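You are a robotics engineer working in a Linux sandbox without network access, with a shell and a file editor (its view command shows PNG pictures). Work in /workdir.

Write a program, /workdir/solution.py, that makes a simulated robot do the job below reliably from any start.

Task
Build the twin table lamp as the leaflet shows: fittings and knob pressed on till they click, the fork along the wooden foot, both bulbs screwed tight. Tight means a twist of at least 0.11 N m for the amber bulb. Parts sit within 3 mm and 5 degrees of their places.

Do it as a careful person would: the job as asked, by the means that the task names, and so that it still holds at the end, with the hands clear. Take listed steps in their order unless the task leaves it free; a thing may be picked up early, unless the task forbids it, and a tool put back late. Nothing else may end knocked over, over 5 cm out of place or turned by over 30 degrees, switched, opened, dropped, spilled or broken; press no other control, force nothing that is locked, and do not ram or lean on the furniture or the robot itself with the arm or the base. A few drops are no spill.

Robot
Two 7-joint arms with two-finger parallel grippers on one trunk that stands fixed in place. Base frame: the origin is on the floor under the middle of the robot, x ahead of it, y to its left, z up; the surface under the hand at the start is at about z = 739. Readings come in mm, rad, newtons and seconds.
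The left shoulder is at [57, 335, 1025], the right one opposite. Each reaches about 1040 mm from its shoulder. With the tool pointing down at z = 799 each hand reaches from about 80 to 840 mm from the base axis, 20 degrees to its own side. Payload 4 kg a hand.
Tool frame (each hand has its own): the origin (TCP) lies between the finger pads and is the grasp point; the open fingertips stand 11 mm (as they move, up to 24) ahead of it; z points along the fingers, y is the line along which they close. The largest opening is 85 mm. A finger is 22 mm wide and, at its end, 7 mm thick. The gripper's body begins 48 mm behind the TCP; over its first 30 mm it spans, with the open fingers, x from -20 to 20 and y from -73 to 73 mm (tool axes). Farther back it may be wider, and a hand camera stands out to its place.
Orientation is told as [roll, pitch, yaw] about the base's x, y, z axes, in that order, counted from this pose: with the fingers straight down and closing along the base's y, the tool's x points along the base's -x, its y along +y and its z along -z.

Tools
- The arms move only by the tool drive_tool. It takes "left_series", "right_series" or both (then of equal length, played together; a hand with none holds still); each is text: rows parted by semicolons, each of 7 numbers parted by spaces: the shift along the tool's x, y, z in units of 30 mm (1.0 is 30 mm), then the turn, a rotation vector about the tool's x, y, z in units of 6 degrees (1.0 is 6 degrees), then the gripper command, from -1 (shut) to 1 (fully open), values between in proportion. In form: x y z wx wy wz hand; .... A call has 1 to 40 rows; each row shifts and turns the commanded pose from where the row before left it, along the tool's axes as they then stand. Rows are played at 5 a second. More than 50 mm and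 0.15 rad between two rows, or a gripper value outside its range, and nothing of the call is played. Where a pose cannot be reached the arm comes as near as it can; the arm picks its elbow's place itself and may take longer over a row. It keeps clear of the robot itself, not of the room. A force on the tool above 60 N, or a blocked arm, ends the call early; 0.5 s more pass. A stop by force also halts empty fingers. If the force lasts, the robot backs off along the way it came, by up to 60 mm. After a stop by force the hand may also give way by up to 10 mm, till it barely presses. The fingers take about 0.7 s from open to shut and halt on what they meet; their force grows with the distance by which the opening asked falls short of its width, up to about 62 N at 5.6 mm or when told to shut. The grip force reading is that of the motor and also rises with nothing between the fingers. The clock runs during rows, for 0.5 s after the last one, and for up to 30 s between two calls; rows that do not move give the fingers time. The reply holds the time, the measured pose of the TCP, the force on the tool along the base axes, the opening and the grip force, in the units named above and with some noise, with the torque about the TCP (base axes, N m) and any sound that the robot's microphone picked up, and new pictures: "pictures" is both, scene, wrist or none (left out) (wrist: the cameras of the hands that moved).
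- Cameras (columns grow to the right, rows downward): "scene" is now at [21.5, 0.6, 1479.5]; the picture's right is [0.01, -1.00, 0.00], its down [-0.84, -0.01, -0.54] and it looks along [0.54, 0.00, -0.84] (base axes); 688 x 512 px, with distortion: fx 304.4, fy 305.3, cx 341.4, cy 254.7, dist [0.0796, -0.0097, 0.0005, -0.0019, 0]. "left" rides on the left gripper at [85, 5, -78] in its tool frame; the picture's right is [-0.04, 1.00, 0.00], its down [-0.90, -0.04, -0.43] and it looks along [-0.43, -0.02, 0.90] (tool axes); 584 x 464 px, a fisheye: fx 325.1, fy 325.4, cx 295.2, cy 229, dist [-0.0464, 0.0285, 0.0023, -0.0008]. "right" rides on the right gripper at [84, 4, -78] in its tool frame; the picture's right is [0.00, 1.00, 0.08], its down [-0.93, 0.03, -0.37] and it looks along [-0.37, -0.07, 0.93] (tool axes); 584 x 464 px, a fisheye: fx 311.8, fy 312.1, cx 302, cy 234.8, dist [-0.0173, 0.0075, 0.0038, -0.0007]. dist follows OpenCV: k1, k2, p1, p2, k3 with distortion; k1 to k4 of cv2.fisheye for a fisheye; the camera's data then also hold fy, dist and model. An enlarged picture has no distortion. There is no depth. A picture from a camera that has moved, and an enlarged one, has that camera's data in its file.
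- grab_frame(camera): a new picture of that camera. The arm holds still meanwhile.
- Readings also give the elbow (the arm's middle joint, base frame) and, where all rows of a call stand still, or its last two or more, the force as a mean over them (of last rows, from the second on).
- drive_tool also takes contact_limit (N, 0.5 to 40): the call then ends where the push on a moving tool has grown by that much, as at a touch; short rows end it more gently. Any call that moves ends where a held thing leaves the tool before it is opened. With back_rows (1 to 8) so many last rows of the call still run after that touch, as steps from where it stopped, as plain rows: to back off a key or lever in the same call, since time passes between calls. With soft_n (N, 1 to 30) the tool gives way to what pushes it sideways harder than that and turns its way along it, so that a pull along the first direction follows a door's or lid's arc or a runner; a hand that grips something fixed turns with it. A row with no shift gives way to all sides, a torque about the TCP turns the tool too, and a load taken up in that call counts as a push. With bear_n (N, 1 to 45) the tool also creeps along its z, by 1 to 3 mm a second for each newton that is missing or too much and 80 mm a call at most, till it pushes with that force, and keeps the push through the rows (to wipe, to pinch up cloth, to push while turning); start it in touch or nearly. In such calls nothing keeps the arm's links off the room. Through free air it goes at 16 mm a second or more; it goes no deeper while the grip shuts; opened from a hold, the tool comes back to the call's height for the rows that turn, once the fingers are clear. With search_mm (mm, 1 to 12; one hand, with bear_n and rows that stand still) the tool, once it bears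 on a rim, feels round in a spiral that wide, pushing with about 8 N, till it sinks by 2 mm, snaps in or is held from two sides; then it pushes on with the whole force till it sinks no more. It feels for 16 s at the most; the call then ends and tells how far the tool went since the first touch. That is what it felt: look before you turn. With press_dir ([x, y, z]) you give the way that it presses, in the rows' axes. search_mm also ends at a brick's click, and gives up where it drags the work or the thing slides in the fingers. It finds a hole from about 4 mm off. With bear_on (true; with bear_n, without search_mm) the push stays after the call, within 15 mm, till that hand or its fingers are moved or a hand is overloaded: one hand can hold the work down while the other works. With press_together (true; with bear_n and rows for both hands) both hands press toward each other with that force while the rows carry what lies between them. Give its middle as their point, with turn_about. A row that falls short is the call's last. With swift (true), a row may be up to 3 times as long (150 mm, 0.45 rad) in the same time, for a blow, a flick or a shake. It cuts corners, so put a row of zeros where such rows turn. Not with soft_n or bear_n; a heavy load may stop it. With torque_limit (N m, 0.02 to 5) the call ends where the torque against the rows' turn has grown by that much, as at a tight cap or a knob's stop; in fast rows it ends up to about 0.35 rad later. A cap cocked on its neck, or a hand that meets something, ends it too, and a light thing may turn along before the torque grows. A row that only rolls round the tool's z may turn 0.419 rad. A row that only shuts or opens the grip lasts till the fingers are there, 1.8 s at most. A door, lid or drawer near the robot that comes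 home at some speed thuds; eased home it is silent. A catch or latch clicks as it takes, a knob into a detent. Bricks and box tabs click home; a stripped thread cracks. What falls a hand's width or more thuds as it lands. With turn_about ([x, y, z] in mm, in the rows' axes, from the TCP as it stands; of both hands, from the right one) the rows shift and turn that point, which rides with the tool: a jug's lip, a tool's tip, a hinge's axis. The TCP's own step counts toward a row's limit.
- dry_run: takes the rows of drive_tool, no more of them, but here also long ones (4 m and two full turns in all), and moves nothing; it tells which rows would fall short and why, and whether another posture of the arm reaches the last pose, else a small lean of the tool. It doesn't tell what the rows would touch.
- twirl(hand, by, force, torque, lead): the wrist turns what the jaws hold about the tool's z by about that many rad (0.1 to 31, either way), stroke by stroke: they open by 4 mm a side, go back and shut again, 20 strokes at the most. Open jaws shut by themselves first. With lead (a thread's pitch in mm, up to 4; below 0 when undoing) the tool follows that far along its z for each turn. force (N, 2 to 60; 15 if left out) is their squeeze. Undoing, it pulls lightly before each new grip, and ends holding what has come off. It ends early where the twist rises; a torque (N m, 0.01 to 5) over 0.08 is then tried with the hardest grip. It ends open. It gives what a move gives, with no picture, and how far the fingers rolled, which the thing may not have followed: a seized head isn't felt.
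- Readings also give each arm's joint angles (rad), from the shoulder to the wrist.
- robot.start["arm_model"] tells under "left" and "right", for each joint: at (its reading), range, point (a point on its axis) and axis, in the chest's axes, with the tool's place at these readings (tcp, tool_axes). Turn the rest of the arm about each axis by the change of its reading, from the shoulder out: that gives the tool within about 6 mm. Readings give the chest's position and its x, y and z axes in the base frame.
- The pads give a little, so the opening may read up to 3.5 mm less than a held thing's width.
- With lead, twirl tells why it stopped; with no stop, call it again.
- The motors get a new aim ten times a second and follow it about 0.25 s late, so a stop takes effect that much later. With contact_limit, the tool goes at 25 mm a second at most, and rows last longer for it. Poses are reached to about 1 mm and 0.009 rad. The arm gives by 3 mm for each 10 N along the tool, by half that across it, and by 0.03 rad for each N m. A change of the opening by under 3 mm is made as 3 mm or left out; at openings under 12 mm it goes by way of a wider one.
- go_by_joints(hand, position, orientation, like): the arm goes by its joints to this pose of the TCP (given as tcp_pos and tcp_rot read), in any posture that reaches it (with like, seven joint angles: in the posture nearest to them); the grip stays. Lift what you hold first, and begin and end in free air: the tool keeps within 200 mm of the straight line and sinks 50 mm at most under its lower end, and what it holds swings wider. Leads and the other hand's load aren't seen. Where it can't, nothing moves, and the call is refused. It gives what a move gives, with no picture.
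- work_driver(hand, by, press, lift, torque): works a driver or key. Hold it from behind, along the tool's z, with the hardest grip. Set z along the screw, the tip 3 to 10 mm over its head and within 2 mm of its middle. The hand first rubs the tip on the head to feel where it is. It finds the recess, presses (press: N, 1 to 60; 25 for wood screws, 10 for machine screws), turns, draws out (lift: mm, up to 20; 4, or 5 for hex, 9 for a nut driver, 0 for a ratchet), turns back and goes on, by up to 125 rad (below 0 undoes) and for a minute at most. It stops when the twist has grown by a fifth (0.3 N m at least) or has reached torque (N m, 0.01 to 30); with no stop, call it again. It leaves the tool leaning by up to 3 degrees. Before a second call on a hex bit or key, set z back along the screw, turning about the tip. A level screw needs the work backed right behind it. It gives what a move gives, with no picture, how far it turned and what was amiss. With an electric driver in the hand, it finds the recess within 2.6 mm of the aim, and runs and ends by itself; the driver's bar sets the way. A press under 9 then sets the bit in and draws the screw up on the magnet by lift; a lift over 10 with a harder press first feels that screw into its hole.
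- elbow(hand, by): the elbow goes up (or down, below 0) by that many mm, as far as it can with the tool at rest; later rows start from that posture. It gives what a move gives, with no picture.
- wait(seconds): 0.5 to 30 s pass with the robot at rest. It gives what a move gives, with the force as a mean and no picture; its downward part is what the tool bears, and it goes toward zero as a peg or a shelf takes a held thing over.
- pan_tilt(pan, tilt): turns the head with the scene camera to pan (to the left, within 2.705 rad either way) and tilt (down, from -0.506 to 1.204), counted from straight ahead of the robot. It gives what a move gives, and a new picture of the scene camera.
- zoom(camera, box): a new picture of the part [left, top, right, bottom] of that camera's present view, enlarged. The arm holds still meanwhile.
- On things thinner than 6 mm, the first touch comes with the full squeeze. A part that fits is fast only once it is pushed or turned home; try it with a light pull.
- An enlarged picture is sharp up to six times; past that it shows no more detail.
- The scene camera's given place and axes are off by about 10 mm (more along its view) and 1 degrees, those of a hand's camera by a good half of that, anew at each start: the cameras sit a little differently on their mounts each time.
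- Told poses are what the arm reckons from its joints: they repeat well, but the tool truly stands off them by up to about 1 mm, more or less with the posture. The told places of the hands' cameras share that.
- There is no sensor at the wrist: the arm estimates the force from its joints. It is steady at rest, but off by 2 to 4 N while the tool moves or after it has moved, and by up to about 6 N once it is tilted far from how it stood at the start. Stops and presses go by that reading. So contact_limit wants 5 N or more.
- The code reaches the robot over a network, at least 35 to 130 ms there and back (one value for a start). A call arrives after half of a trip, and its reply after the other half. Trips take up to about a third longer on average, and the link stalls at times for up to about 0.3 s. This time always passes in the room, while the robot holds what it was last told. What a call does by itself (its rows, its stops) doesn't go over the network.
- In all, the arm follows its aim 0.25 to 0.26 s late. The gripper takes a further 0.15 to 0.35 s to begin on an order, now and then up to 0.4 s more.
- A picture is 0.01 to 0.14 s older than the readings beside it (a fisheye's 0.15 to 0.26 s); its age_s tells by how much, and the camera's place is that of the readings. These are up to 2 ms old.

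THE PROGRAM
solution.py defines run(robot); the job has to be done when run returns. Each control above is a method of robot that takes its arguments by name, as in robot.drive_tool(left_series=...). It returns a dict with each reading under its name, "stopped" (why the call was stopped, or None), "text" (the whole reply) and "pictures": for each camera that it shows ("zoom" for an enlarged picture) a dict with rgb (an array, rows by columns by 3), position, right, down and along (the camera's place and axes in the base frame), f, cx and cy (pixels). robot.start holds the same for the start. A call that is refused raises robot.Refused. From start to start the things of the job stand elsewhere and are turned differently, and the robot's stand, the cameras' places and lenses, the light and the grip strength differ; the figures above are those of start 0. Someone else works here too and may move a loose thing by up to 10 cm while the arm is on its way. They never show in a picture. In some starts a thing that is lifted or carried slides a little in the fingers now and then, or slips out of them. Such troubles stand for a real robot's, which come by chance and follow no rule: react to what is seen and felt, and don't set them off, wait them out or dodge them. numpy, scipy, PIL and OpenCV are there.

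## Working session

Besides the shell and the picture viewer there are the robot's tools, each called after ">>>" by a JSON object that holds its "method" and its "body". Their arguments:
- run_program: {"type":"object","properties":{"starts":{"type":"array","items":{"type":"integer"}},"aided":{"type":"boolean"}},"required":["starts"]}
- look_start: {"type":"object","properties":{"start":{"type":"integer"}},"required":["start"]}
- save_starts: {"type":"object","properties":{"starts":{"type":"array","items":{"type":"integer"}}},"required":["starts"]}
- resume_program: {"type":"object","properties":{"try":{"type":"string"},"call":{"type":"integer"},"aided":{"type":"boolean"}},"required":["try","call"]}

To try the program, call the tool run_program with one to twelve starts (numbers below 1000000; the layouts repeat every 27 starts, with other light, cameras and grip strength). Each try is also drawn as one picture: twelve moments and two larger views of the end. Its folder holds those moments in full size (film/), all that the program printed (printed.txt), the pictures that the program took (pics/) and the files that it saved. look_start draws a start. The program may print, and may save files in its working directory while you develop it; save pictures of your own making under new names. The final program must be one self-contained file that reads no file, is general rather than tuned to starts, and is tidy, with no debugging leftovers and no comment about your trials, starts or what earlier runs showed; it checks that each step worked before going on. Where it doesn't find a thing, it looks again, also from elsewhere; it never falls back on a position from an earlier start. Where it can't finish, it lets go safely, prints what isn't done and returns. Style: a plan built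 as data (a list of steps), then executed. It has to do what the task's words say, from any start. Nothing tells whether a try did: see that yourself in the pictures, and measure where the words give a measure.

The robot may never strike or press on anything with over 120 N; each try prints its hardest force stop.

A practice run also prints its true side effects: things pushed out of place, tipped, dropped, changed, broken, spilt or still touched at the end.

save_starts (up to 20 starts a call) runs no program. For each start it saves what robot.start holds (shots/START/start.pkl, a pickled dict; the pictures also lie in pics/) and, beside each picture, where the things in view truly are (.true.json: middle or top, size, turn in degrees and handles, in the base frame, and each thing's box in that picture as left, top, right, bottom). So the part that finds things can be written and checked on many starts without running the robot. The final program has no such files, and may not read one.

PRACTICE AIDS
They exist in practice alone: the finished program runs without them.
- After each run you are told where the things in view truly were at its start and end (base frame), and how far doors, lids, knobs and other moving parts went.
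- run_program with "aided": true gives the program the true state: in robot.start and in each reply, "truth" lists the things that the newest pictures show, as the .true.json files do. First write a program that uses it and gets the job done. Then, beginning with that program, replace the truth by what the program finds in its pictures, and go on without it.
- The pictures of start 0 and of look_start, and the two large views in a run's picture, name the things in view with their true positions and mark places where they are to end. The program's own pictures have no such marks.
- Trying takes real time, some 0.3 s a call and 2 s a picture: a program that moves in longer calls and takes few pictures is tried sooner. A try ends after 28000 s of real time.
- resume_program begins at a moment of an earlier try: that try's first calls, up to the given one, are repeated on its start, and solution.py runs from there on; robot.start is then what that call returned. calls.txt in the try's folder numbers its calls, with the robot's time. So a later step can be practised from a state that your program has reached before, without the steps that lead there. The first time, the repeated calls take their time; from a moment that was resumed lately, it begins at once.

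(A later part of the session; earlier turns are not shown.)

View /tmp/m.png

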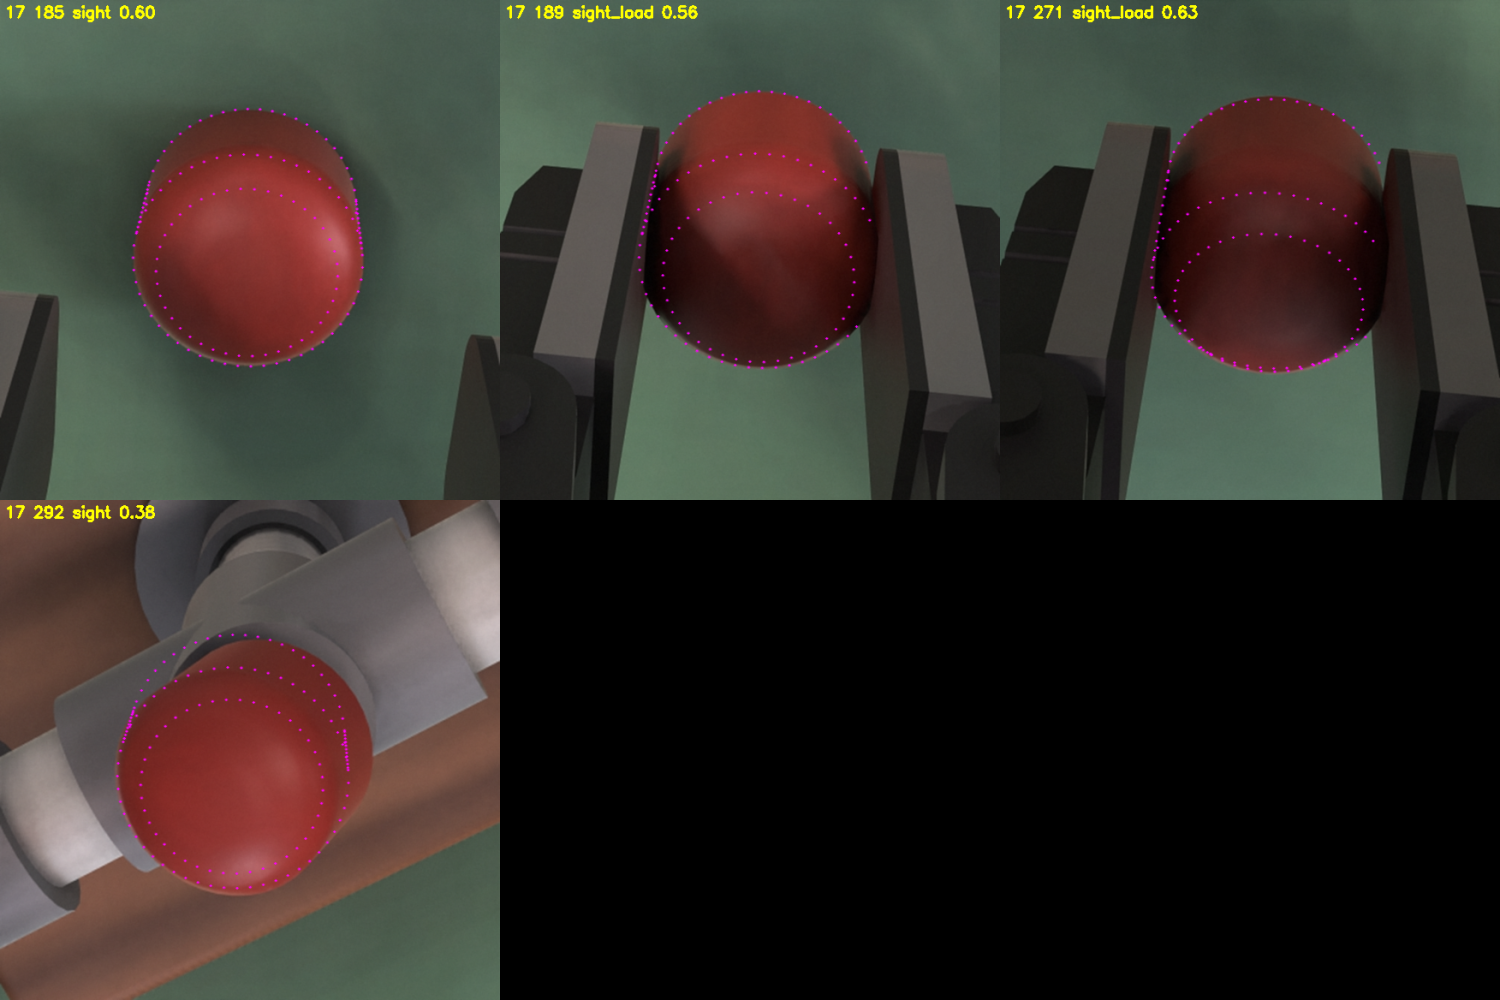

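```bash
cd /workdir && wc -l src/*.py && cat src/80_builder.py
```

```text
    19 src/00_head.py
    30 src/05_plan.py
    81 src/10_geometry.py
   202 src/20_solids.py
    62 src/25_parts.py
   130 src/30_view.py
   125 src/40_fit.py
   115 src/45_search.py
    68 src/47_calibrate.py
    50 src/50_hand.py
   233 src/60_robot.py
   239 src/65_bench.py
   223 src/70_planner.py
   564 src/80_builder.py
  2141 total
# ---------------------------------------------------------------- doing the steps

TABLE_GUESS = 739.0
STATIONS = [(440, 320, 0.1), (570, 330, 0.4), (720, 320, 0.45), (720, 80, 0.45), (570, 90, 0.4), (410, 80, 0.3)]
CIRCUIT = [(2.4, 0, 0), (1.2, 0.1, 0.45), (1.2, 0.1, -0.4), (0, 0.45, 0), (-1.2, 0.1, 0.4), (-1.2, 0.1, -0.45),
           (-2.4, 0.15, 0)]
ATTEMPTS = 8
NECK = 28.0              # the height on a bulb down to which the turning fingers reach
THREAD = (11.0, 21.0)    # a bulb is home after a turn that lies between these
SNUG, TIGHT = 0.06, 0.3  # twists in N m; the job asks for 0.11, and the arm feels them only roughly


class LampMoved(Trouble):
    """The lamp has been seen at a new place."""


class Builder:
    """Looks, takes the parts and fits them."""

    def __init__(self, robot):
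        self.rig = Rig(robot)
        self.bench = self.planner = None
        self.watchful = False  # whether the head's camera can make out the foot
        self.tight = False     # whether the present bulb has been tightened
        self.doubts = []

    # ---- moving and looking

    def travel(self, arm, pose):
        """Takes an arm to the pose through free air, with the other one parked unless it holds the lamp."""
        for other in self.rig.arms:
            if other is not arm and not other.hold:
                self.park(other)
        self.move(arm, pose)

    def park(self, arm):
        """Takes an arm out of the way; one that seems hemmed in first feels its way up."""
        if length(arm.position - arm.parking[:3, 3]) > 15:
            if self.planner and not self.planner.route(arm, arm.pose, arm.parking, arm.hold, 1.5):
                self.feel_along(arm, arm.climb(arm.pose, arm.parking[2, 3] - arm.position[2]))
            self.move(arm, arm.parking)
            arm.untwist()

    def move(self, arm, pose):
        """Goes to the pose; where the way ends near the lamp it goes in slow stages, with an eye on that."""
        waypoints = self.planner.route(arm, arm.pose, pose, arm.hold, 1.5) if self.planner else [pose]
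        if not waypoints:
            raise Trouble(f"the {arm.hand} arm has no clear way")
        wary = []
        while self.planner and waypoints and self.planner.is_near_lamp(arm, waypoints[-1]):
            wary.insert(0, waypoints.pop())
        arm.go(arm.pose, *waypoints, step=30 if arm.hold else 45)
        self.feel_along(arm, wary)

    def feel_along(self, arm, waypoints):
        for stage in arm.path([arm.pose, *waypoints], 70, 0.5):
            self.watch_lamp()
            if arm.feel(stage, limit=12, step=5):
                raise Trouble(f"the {arm.hand} hand met something on its way")

    def watch_lamp(self):
        """Sees by the head's camera whether someone has moved the lamp."""
        foot = self.bench.lamp["foot"]
        pose, merit = self.bench.spot_foot(self.rig.look(foot.middle, foot.shape.radius + STRAY))
        if self.watchful and merit > CREDIBLE and length((pose - foot.pose)[:3, 3]) > 6:
            self.bench.move_lamp(pose @ inverse(foot.pose))
            raise LampMoved("the lamp has been moved")

    def tour(self, arm, poses):
        """Wide pictures from as many of the poses as the arm can get to."""
        arm.asked_gap, views = WIDEST, []
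        for pose in poses:
            if np.isfinite(arm.strain(pose)) and (not self.planner or self.planner.is_roomy(arm, pose)):
                self.travel(arm, pose)
                views.append(arm.look_wide())
        return views

    def look_over_table(self, outward):
        return [view for arm in self.rig.arms for view in self.tour(arm, [
            tool_pose([x, arm.side * (y + outward), TABLE_GUESS + 300], arm.side * np.pi, (0, -lean))
            for x, y, lean in STATIONS])]

    def look_round(self, arm, point, distance):
        """Pictures of a point from all sides: the circuit lists the hand's roll and its outward and sideways lean."""
        bearing = heading(point - arm.shoulder)
        out, sideways = ring(bearing + np.array([0, np.pi / 2]))
        turns = [tool_pose([0, 0, 0], bearing + np.pi + roll, out * aside - sideways * ahead)
                 for roll, ahead, aside in CIRCUIT]
        poses = [shift(point - apply(turned @ arm.mount, Z * distance)) @ turned for turned in turns]
        return self.tour(arm, [arm.raised(pose, max(pose[2, 3], TABLE_GUESS + 155)) for pose in poses])

    def get_bearings(self, outward):
        """Finds the foot, calibrates both hand cameras on it, and takes stock."""
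        views, shape = self.look_over_table(outward), SHAPES["foot"].scaled(0.97)
        learn_table_colour(views, TABLE_GUESS)
        rough, merit = rough_foot(shape, Volume(views, TABLE_GUESS))
        if merit < CREDIBLE:
            raise Trouble("the foot is not to be seen")
        for arm in self.rig.arms[::-1]:
            views += self.look_round(arm, apply(rough, shape.middle), 260)
            arm.go(arm.raised(arm.pose, TABLE_GUESS + 260))
        found = calibrate(shape, rough, views)
        if found is None:
            raise Trouble("the pictures of the foot disagree")
        bench = Bench(found[0], 0.97 * found[1])
        bench.update(Volume(views, bench.table), PLAN[0])
        self.calibrate_head(bench)
        self.bench, self.planner = bench, Planner(self.rig, bench)

    def calibrate_head(self, bench):
        """Makes the head's camera see the foot where the hands' cameras see it."""
        self.clear_hands()
        foot = bench.lamp["foot"]
        view = self.rig.look(foot.middle, foot.shape.radius + STRAY)
        learn_table_colour([view], bench.table)
        seen, merit = apparent_pose(foot.shape, bench.spot_foot(view)[0], view)
        view.lens.fix = inverse(view.told) @ foot.pose @ inverse(seen) @ view.pose
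        self.watchful = merit > CREDIBLE

    def take_stock(self, step, outward):
        views = self.look_over_table(outward)
        for arm in self.rig.arms[::-1]:
            views += self.look_round(arm, np.array([560, arm.side * (100 + outward), self.bench.table]), 380)
        self.bench.update(Volume(views, self.bench.table), step)

    def sight(self, arm, part, guess):
        """A part's pose, measured from near by."""
        view = arm.look(apply(guess, part.shape.middle), part.shape.radius + 12)
        pose, merit = part.locate(guess, [view], self.bench.things(part), 1.5 if part.kind == "fork" else 0.3)
        if merit < CREDIBLE:
            raise Trouble(f"the {part.kind} is not where it was")
        return pose

    def sight_load(self, arm):
        """Measures how the part sits in the fingers; returns how far that is from what was thought."""
        hold, tool = arm.hold, arm.pose
        shape, thought = hold.part.shape, tool @ hold.held
        view = arm.look(apply(thought, shape.middle), shape.radius + 10)
        plane = [unit(np.cross(apply(thought, shape.middle) - view.eye, tool[:3, 1])), 0.2 * tool[:3, 1]]
        swivel = 0.2 * (hold.part.kind == "fork")
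        moves = freedom(1.5, 1, 1.5, 0.01, 0.04, swivel / 6, axes=tool)
        guesses = swivelled(shape, thought, thought[:3, 2], spaced(-swivel, swivel, 0.05))
        pose, merit = locate(shape, guesses, [view], moves, span=4, plane=plane)
        if merit < 0.55:
            pinch = apply(tool, Z * (fingertip(hold.width) - PAD_DEPTH))
            guesses = [shift(-Z * sunk) @ turn(tool[:3, 1] * by, pinch) @ thought
                       for sunk in (0, 4, 8) for by in spaced(-0.4, 0.4, 0.08)]
            pose, merit = best_of([(pose, merit), locate(shape, guesses, [view], 2 * moves, span=8, plane=plane)])
        if merit < CREDIBLE:
            raise Trouble(f"the {hold.part.kind} does not show in the fingers as it should")
        hold.held = inverse(tool) @ pose
        return length(pose[:3, 3] - thought[:3, 3])

    def sight_seat(self, arm, step, views):
        """Adds a picture of the step's seat to the views; returns the seat's pose by all of them."""
        owner = self.bench.lamp[step.onto]
        views.append(arm.look(self.mouth(step), 40))
        if arm.hold:
            views[-1].screens.append((arm.hold.part.shape, arm.pose @ arm.hold.held))
        swivel = 0.06 * (owner.kind == "fork")
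        guesses = swivelled(owner.shape, owner.pose, Z, sorted({-swivel, 0, swivel}, key=abs))
        screens = self.bench.things(owner, *self.bench.loose)
        pose, merit = locate(owner.shape, guesses, views, freedom(4, 4, 0.7, 0, 0, swivel / 2), screens, span=8)
        if merit < CREDIBLE:
            self.watch_lamp()
            raise Trouble(f"the {step.onto} is not where it was")
        return self.bench.seat(step, pose)

    def sight_lamp(self):
        """Measures from above how foot and fork stand."""
        self.clear_hands()
        middle = self.bench.lamp["fork"].middle
        arm = min(self.rig.arms, key=lambda arm: abs(length(arm.shoulder - middle) - 580))
        bearing = heading(middle - arm.shoulder)
        turned = tool_pose([0, 0, 0], bearing + np.pi, -0.4 * ring(np.array(bearing + np.pi / 2)))
        arm.asked_gap = WIDEST
        self.travel(arm, arm.raised(shift(middle - apply(turned @ arm.mount, Z * 290)) @ turned, middle[2] + 185))
        if not self.bench.follow_lamp([arm.look(middle, 170)]):
            raise Trouble("the lamp is not where it was")

    def mouth(self, step):
        return self.bench.seat(step)[:3, 3] + Z * min(step.depth, 15)

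    # ---- taking and putting down

    def take(self, way):
        """Closes the fingers on a part."""
        arm, hold, part = way.arm, way.hold, way.hold.part
        arm.asked_gap = hold.opening
        self.planner.missed.append(way.pick)
        self.travel(arm, hover(arm, way.pick))
        pose = self.sight(arm, part, way.pick @ hold.held)
        arm.go(backed(hold.tool(pose), LIFT))
        pose = self.sight(arm, part, pose)
        if arm.feel(hold.tool(pose)):
            raise Trouble(f"the fingers met something on their way to the {part.kind}")
        arm.settle(hold.tool(pose))
        hold.held = inverse(arm.pose) @ pose
        arm.open_to(0)
        if abs(arm.gap - hold.width) > 4:
            arm.open_to(hold.opening)
            raise Trouble(f"the fingers did not close on the {part.kind}")
        arm.hold = hold
        self.planner.missed.pop()

    def take_up(self, way):
        self.take(way)
        way.arm.go(shift(Z * LIFT) @ way.arm.pose, step=10)
        self.sight_load(way.arm)

    def let_go(self, arm):
        arm.open_to(arm.hold.opening)
        self.back_off(arm)

    @staticmethod
    def back_off(arm):
        arm.go(backed(arm.pose, LIFT), hover(arm, arm.pose), step=15)

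    def placing(self, arm, goals, lift, most_lean):
        """The tool's best pose for putting what it holds at one of the goals, or None."""
        for way in self.planner.placings(Way(0, arm, arm.hold, arm.pose), goals, lift, most_lean)[:10]:
            route = self.planner.route(arm, arm.pose, shift(Z * lift) @ way.place, arm.hold, 1.5)
            if route and arm.can_follow([*route, way.place]):
                return way.place
        return None

    def put_down(self, arm):
        """Puts the held part on a free spot of the table, as near to upright as it goes, or else straight down."""
        tools = (self.placing(arm, goals, LIFT, 1.25) for goals in self.bench.resting_poses(arm.hold.part))
        tool = next((tool for tool in tools if tool is not None), None)
        if tool is not None:
            self.planner.missed.append(tool)
            self.travel(arm, shift(Z * LIFT) @ tool)
            self.planner.missed.pop()
        part = arm.hold.part
        height = part.shape.lowest(arm.pose @ arm.hold.held) - self.bench.table
        for stage in arm.line(arm.pose, shift(-Z * (height + 2)) @ arm.pose, 70, 1):
            if arm.feel(stage, limit=5):
                break
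        part.pose = self.bench.at_rest(part, arm.pose @ arm.hold.held)
        if tool is None:
            self.planner.missed.append(arm.pose)
        self.let_go(arm)

    def shift_lamp(self, crowded=()):
        """Takes the lamp by its middle to where the hands have more room and reach; tells whether it could."""
        self.clear_hands()
        by = self.bench.better_stand(crowded)
        ways = [way for part in self.bench.lamp.values() if part.kind in ("foot", "stem", "fork", "cap")
                for way in self.planner.picks(part, leans=np.arange(-70, 71, 10), lift=0)]
        way = self.planner.first_feasible(sorted(ways, key=lambda way: way.cost + way.pick[2, 3] / 8))
        if by is None or not way:
            return False
        self.take(way)
        arm, start, lift = way.arm, way.arm.pose, 5 if way.hold.part.kind == "foot" else 1.5
        for offset in (Z * lift, Z * lift + by, by):
            if arm.feel(shift(offset) @ start, limit=25):
                break
        self.bench.move_lamp(shift((arm.position - start[:3, 3]) * [1, 1, 0]))
        self.let_go(arm)
        if self.bench.crown:
            self.sight_lamp()
        return True

    def seated_poses(self, step, seat):
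        """The poses that the part may have in its seat."""
        along_foot = heading(self.bench.lamp["foot"].pose[:3, 0]) + np.array([0, np.pi])
        return [shift(seat[:3, 3]) @ turn(Z * yaw) for yaw in (along_foot if step.kind == "fork" else ROUND)]

    def entry(self, step):
        """The goals of a step, the height from which the part comes down, and how far the tool may lean."""
        return (self.seated_poses(step, self.bench.seat(step)), step.depth * self.bench.scale + 10,
                1.25 if step.kind == "bulb" else 0.6)

    def fetch(self, step):
        """Takes up a part so that it can go into its seat; one that lies badly is put down better first."""
        for bearable in (14, 25, np.inf, np.inf, np.inf):
            parts = [part for part in self.bench.loose if part.kind == step.kind]
            if not parts:
                raise Trouble(f"no {step.kind} is to be seen")
            self.clear_hands()
            picks = {part: self.planner.picks(part) for part in parts}
            direct = self.planner.transfer(by_cost(sum(picks.values(), [])), *self.entry(step))
            detour = self.planner.detour(picks) if not direct or direct.cost > bearable else None
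            way = detour if detour and (not direct or detour.cost < direct.cost - 10) else direct
            if way:
                crowded = way.cost > bearable and self.bench.crowds(way.hold.part, 45)
            else:
                crowded = any(self.bench.crowds(part, 110) for part in parts)
            if crowded and self.shift_lamp(parts):
                continue
            if not way:
                break
            self.take_up(way)
            if way is direct:
                return way.arm
            self.put_down(way.arm)
        raise Trouble(f"no hand can take the {step.kind} to its seat")

    # ---- fitting

    def line_up(self, arm, step):
        """Brings the held part right over the mouth of its seat; returns the seat's measured pose."""
        goals, lift, most_lean = self.entry(step)
        tool = self.placing(arm, goals, lift, most_lean + 0.15)
        if tool is None:
            raise Trouble(f"the {step.kind} cannot get to its seat as it is held")
        self.travel(arm, self.planner.vantage(arm, shift(Z * lift) @ tool, self.mouth(step)))
        self.sight_load(arm)
        views = []
        seat = self.sight_seat(arm, step, views)
        for _ in range(3):
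            arm.go(self.over_seat(arm, step, seat, lift), step=20)
            if self.sight_load(arm) < 1.5:
                break
        seat = self.sight_seat(arm, step, views)
        arm.go(self.over_seat(arm, step, seat, lift - 6))
        arm.settle(self.over_seat(arm, step, seat, lift - 6))
        return seat

    def over_seat(self, arm, step, seat, height):
        """The nearest pose of the tool at which the held part stands upright over the seat."""
        now = arm.pose @ arm.hold.held
        goal = shift(seat[:3, 3] - now[:3, 3]) @ turn(swing(now[:3, 2], Z), now[:3, 3]) @ now
        if step.kind == "fork":
            goal = max(self.seated_poses(step, seat), key=lambda pose: pose[:3, 0] @ now[:3, 0])
        return shift(Z * height) @ arm.hold.tool(goal)

    @staticmethod
    def left_to_go(arm, seat):
        return (arm.pose @ arm.hold.held)[2, 3] - seat[2, 3]

    def lower(self, arm, seat):
        """Lowers the held part and tells whether it touched. A fork is kept along the foot: its click may lock it."""
        is_fork = arm.hold.part.kind == "fork"
        for height in (7, -8) if is_fork else (-8,):
            touched = arm.feel(shift(Z * (height - self.left_to_go(arm, seat))) @ arm.pose, limit=6)
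            if is_fork and not self.rig.clicked:
                self.sight_load(arm)
                self.turn_along_foot(arm, arm.pose @ arm.hold.held)
            if touched:
                return True
        return False

    def turn_along_foot(self, arm, pose):
        """Turns the hand about the axis of a fork in this pose, till that lies along the foot."""
        twist = self.bench.twist(pose)
        if abs(twist) > np.radians(1):
            arm.feel(turn(-Z * twist, pose[:3, 3]) @ arm.pose, limit=25)

    def enter(self, arm, step, within):
        """Leads the held part into its seat till it is within so many mm of home; returns the seat's pose."""
        for _ in range(4):
            try:
                seat = self.line_up(arm, step)
                touched = self.lower(arm, seat)
                if not self.rig.clicked:
                    self.watch_lamp()
                for force, options in ((20 if step.action == "press_on" else 9, {}), (9, {"search_mm": 3})):
                    if within < self.left_to_go(arm, seat) < 25:
                        arm.bear(force, **options)
                        arm.bear(1)
                if self.rig.clicked or touched and self.left_to_go(arm, seat) < within:
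                    return seat
            except LampMoved as moved:
                print(f"{step.name}: {moved}")
            rise = max(step.depth + 10 - self.left_to_go(arm, self.bench.seat(step)), 0)
            arm.feel(shift(Z * rise) @ arm.pose, limit=25)
        raise Trouble(f"the {step.kind} does not go into its seat")

    def leave_in_seat(self, arm, step, seat):
        """Lets the part go and sees that it stays; returns the pose in which it is seen."""
        part = self.bench.lamp[step.name] = arm.hold.part
        self.bench.loose = [other for other in self.bench.loose if other is not part]
        part.pose = shift(Z * max(self.left_to_go(arm, seat), 0)) @ seat
        self.let_go(arm)
        pose, merit = self.bench.in_seat(step, seat, [arm.look(part.middle, part.shape.radius + 12)])
        if merit < CREDIBLE:
            raise Trouble(f"the {step.name} does not show in its seat")
        part.pose[:3, :3] = pose[:3, :3]
        return pose

    def press(self, arm, forces):
        """Pushes down harder and harder till there is a click, then eases off."""
        for force in forces:
            if not self.rig.clicked:
                arm.bear(force)
        arm.bear(1)

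    def press_on(self, step, other_end=False):
        """Presses a part into its seat till it clicks: as it is held, and if need be with the shut fingertips."""
        if step.name not in self.bench.lamp:
            arm, self.rig.clicked = self.fetch(step), False
            seat = self.enter(arm, step, step.depth * self.bench.scale - 3)
            self.press(arm, (14, 22))
            self.leave_in_seat(arm, step, seat)
        part = self.bench.lamp[step.name]
        if not self.rig.clicked:
            if step.kind == "fork" and abs(self.bench.twist(part.pose)) > np.radians(1.5):
                self.straighten(step)
            self.press_with_fingertips(step)
        part.pose[2, 3] = self.bench.seat(step)[2, 3]
        if not self.rig.clicked and step.kind == "stem" and not other_end:  # its two ends look alike
            part.pose = turn(X * np.pi, part.middle) @ part.pose
            self.bench.loose.append(self.bench.lamp.pop(step.name))
            self.press_on(step, other_end=True)
        elif not self.rig.clicked:
            self.doubts.append(f"the {step.name} sits home, but no click was heard")

    def press_with_fingertips(self, step):
        part, home = self.bench.lamp[step.name], self.bench.seat(step)[2, 3]
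        self.clear_hands()
        way = self.planner.first_feasible(self.planner.from_above(part, part.shape.top, 0, (0, 0.15, 0.3)))
        if not way:
            raise Trouble(f"no hand can press on the {step.name}")
        if not self.come_down(way, part, gap=0, beyond=10 + part.pose[2, 3] - home):
            raise Trouble(f"the fingers did not meet the {step.name}")
        self.press(way.arm, (25, 35, 45, 54))
        proud = (way.arm.pose @ way.hold.held)[2, 3] - home
        self.back_off(way.arm)
        if not self.rig.clicked and abs(proud) > 2 + PAD_HALF_WIDTH * angle(way.pick[:3, 2], -Z):
            raise Trouble(f"the {step.name} has not clicked home")

    def come_down(self, way, guide, gap, beyond=0):
        """Lowers a hand on to the lamp, aiming by the guide; tells whether it touched something."""
        arm, way.arm.asked_gap = way.arm, gap
        self.travel(arm, hover(arm, way.pick))
        tool = shift((self.sight(arm, guide, guide.pose) - guide.pose)[:3, 3]) @ way.pick
        arm.go(shift(Z * 30) @ tool)
        arm.settle(shift(Z * 30) @ tool)
        touched = arm.feel(shift(-Z * beyond) @ tool)
        self.watch_lamp()
        return touched

    def set_on(self, step):
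        """Sets a shade over its bulb; it is down on the holder's brim if its top is right over the holder."""
        def is_askew(pose, seat):
            return length((apply(pose, 2 * self.bench.shapes[step.kind].middle) - seat[:3, 3])[:2]) > 4

        if step.name in self.bench.lamp and is_askew(self.bench.lamp[step.name].pose, self.bench.seat(step)):
            self.bench.loose.append(self.bench.lamp.pop(step.name))
        if step.name not in self.bench.lamp:
            arm = self.fetch(step)
            seat = self.enter(arm, step, 6)
            if is_askew(self.leave_in_seat(arm, step, seat), seat):
                raise Trouble(f"the {step.name} does not sit on its holder")

    def screw_in(self, step):
        """Stands a bulb in its socket and turns it tight, while the other hand keeps the holder from turning along."""
        if step.name not in self.bench.lamp:
            self.ways_to_turn(step)
            arm = self.fetch(step)
            self.leave_in_seat(arm, step, self.enter(arm, step, 11 * self.bench.scale))
        if not self.tight:
            self.turn_bulb(step, *self.ways_to_turn(step))
            self.sight_lamp()
        if not self.tight:
            raise Trouble(f"the {step.name} does not get tight")

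    def turn_bulb(self, step, steadying, turning):
        arm, bulb = turning.arm, turning.hold.part
        self.take(steadying)
        if self.come_down(turning, self.bench.lamp[step.onto], turning.hold.opening):
            raise Trouble(f"the fingers met something on their way to the {step.name}")
        self.tight = self.run_down(arm) and self.tighten(arm)
        bulb.pose = self.bench.seat(step)
        arm.open_to(turning.hold.opening)
        self.back_off(arm)
        arm.unwind()

    def ways_to_turn(self, step):
        """How one hand can steady the holder from the side, camera down, and the other can turn the bulb from above."""
        bench, planner = self.bench, self.planner
        for _ in range(4):
            self.clear_hands()
            bulb = bench.lamp.get(step.name) or Part(step.kind, bench.shapes[step.kind], bench.seat(step))
            turns = planner.from_above(bulb, NECK * bench.scale, 40)
            pinches = [way for way in planner.picks(bench.lamp[step.onto], [BRIM], (-70, 70)) if way.pick[2, 0] < 0]
            pairs = [(planner.first_feasible([way for way in pinches if way.arm is arm]),
                      planner.first_feasible([way for way in turns if way.arm is not arm])) for arm in self.rig.arms]
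            if any(map(all, pairs)):
                return min(filter(all, pairs), key=lambda pair: pair[0].cost + pair[1].cost)
            if not self.shift_lamp():
                break
        raise Trouble(f"the two hands cannot get at the {step.name}")

    @staticmethod
    def run_down(arm):
        """Turns a bulb gently and tells whether it got home; one that jams on the way is cocked, and is undone."""
        rolled = 0.0
        for torque in (SNUG, SNUG, 2 * SNUG, 3 * SNUG):
            rolled += arm.twirl(THREAD[1] - rolled, 10, torque)[0]
            if rolled > THREAD[0]:
                return True
        arm.twirl(-THREAD[1], 25, 2 * TIGHT)
        return False

    @staticmethod
    def tighten(arm):
        """Twists a snug bulb till it gives no more; tells whether it came to that."""
        twists = (arm.twirl(1.5, 25, TIGHT) for _ in range(8))
        return any(resisted and rolled < 0.08 for rolled, resisted in twists)

    def straighten(self, step):
        """Sees whether the fork lies along the foot, and turns it if not: by a shade, once these are on."""
        fork = self.bench.lamp[step.name]
        shades = [part for part in self.bench.crown if part.kind == "shade"]
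        for allowed in np.radians([3, 3.5, 4.5] if shades else [1.5, 2, 2.5, 3]):
            self.sight_lamp()
            if abs(self.bench.twist(fork.pose)) < allowed:
                return
            self.clear_hands()
            way = self.planner.first_feasible(by_cost(sum(map(self.planner.picks, shades or [fork]), [])))
            if way:
                self.take(way)
                self.turn_along_foot(way.arm, fork.pose)
                self.let_go(way.arm)
        raise Trouble("the fork does not lie along the foot")

    # ---- the whole job

    def clear_hands(self):
        """Puts down whatever is held and takes both hands out of the way."""
        for arm in sorted(self.rig.arms, key=lambda arm: (bool(arm.hold), arm.position[2])):
            if arm.hold and arm.hold.part in self.bench.lamp.values():
                self.let_go(arm)
            elif arm.hold:
                self.put_down(arm)
            elif self.planner and not self.planner.is_roomy(arm, arm.pose):
                self.back_off(arm)
            self.park(arm)

    def carry_out(self, step):
        """Does a step; after trouble it clears the hands, looks over the table anew and tries again."""
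        self.rig.clicked = self.tight = False
        for attempt in range(ATTEMPTS):
            outward = (0, 0, 200, -60)[attempt % 4]
            try:
                if self.bench and attempt:
                    with contextlib.suppress(LampMoved):
                        self.watch_lamp()
                self.clear_hands()
                if not self.bench:
                    self.get_bearings(outward)
                elif attempt:
                    self.take_stock(step, outward)
                getattr(self, step.action)(step)
                return True
            except (Trouble, ValueError, cv2.error) as trouble:  # the last two come of pictures that show too little
                print(f"{step.name}: {trouble}")
        return False


def run(robot):
    builder = Builder(robot)
    for arm in builder.rig.arms:
        arm.unwind()
    undone = list(itertools.dropwhile(builder.carry_out, PLAN))
    try:
        builder.clear_hands()
    except Trouble as trouble:
        builder.doubts.append(f"the hands are not clear, since {trouble}")
    faults = [f"{step.action} {step.name}" for step in undone] + builder.doubts
    print("Not done: " + "; ".join(faults) if faults else "The lamp is built.")
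```

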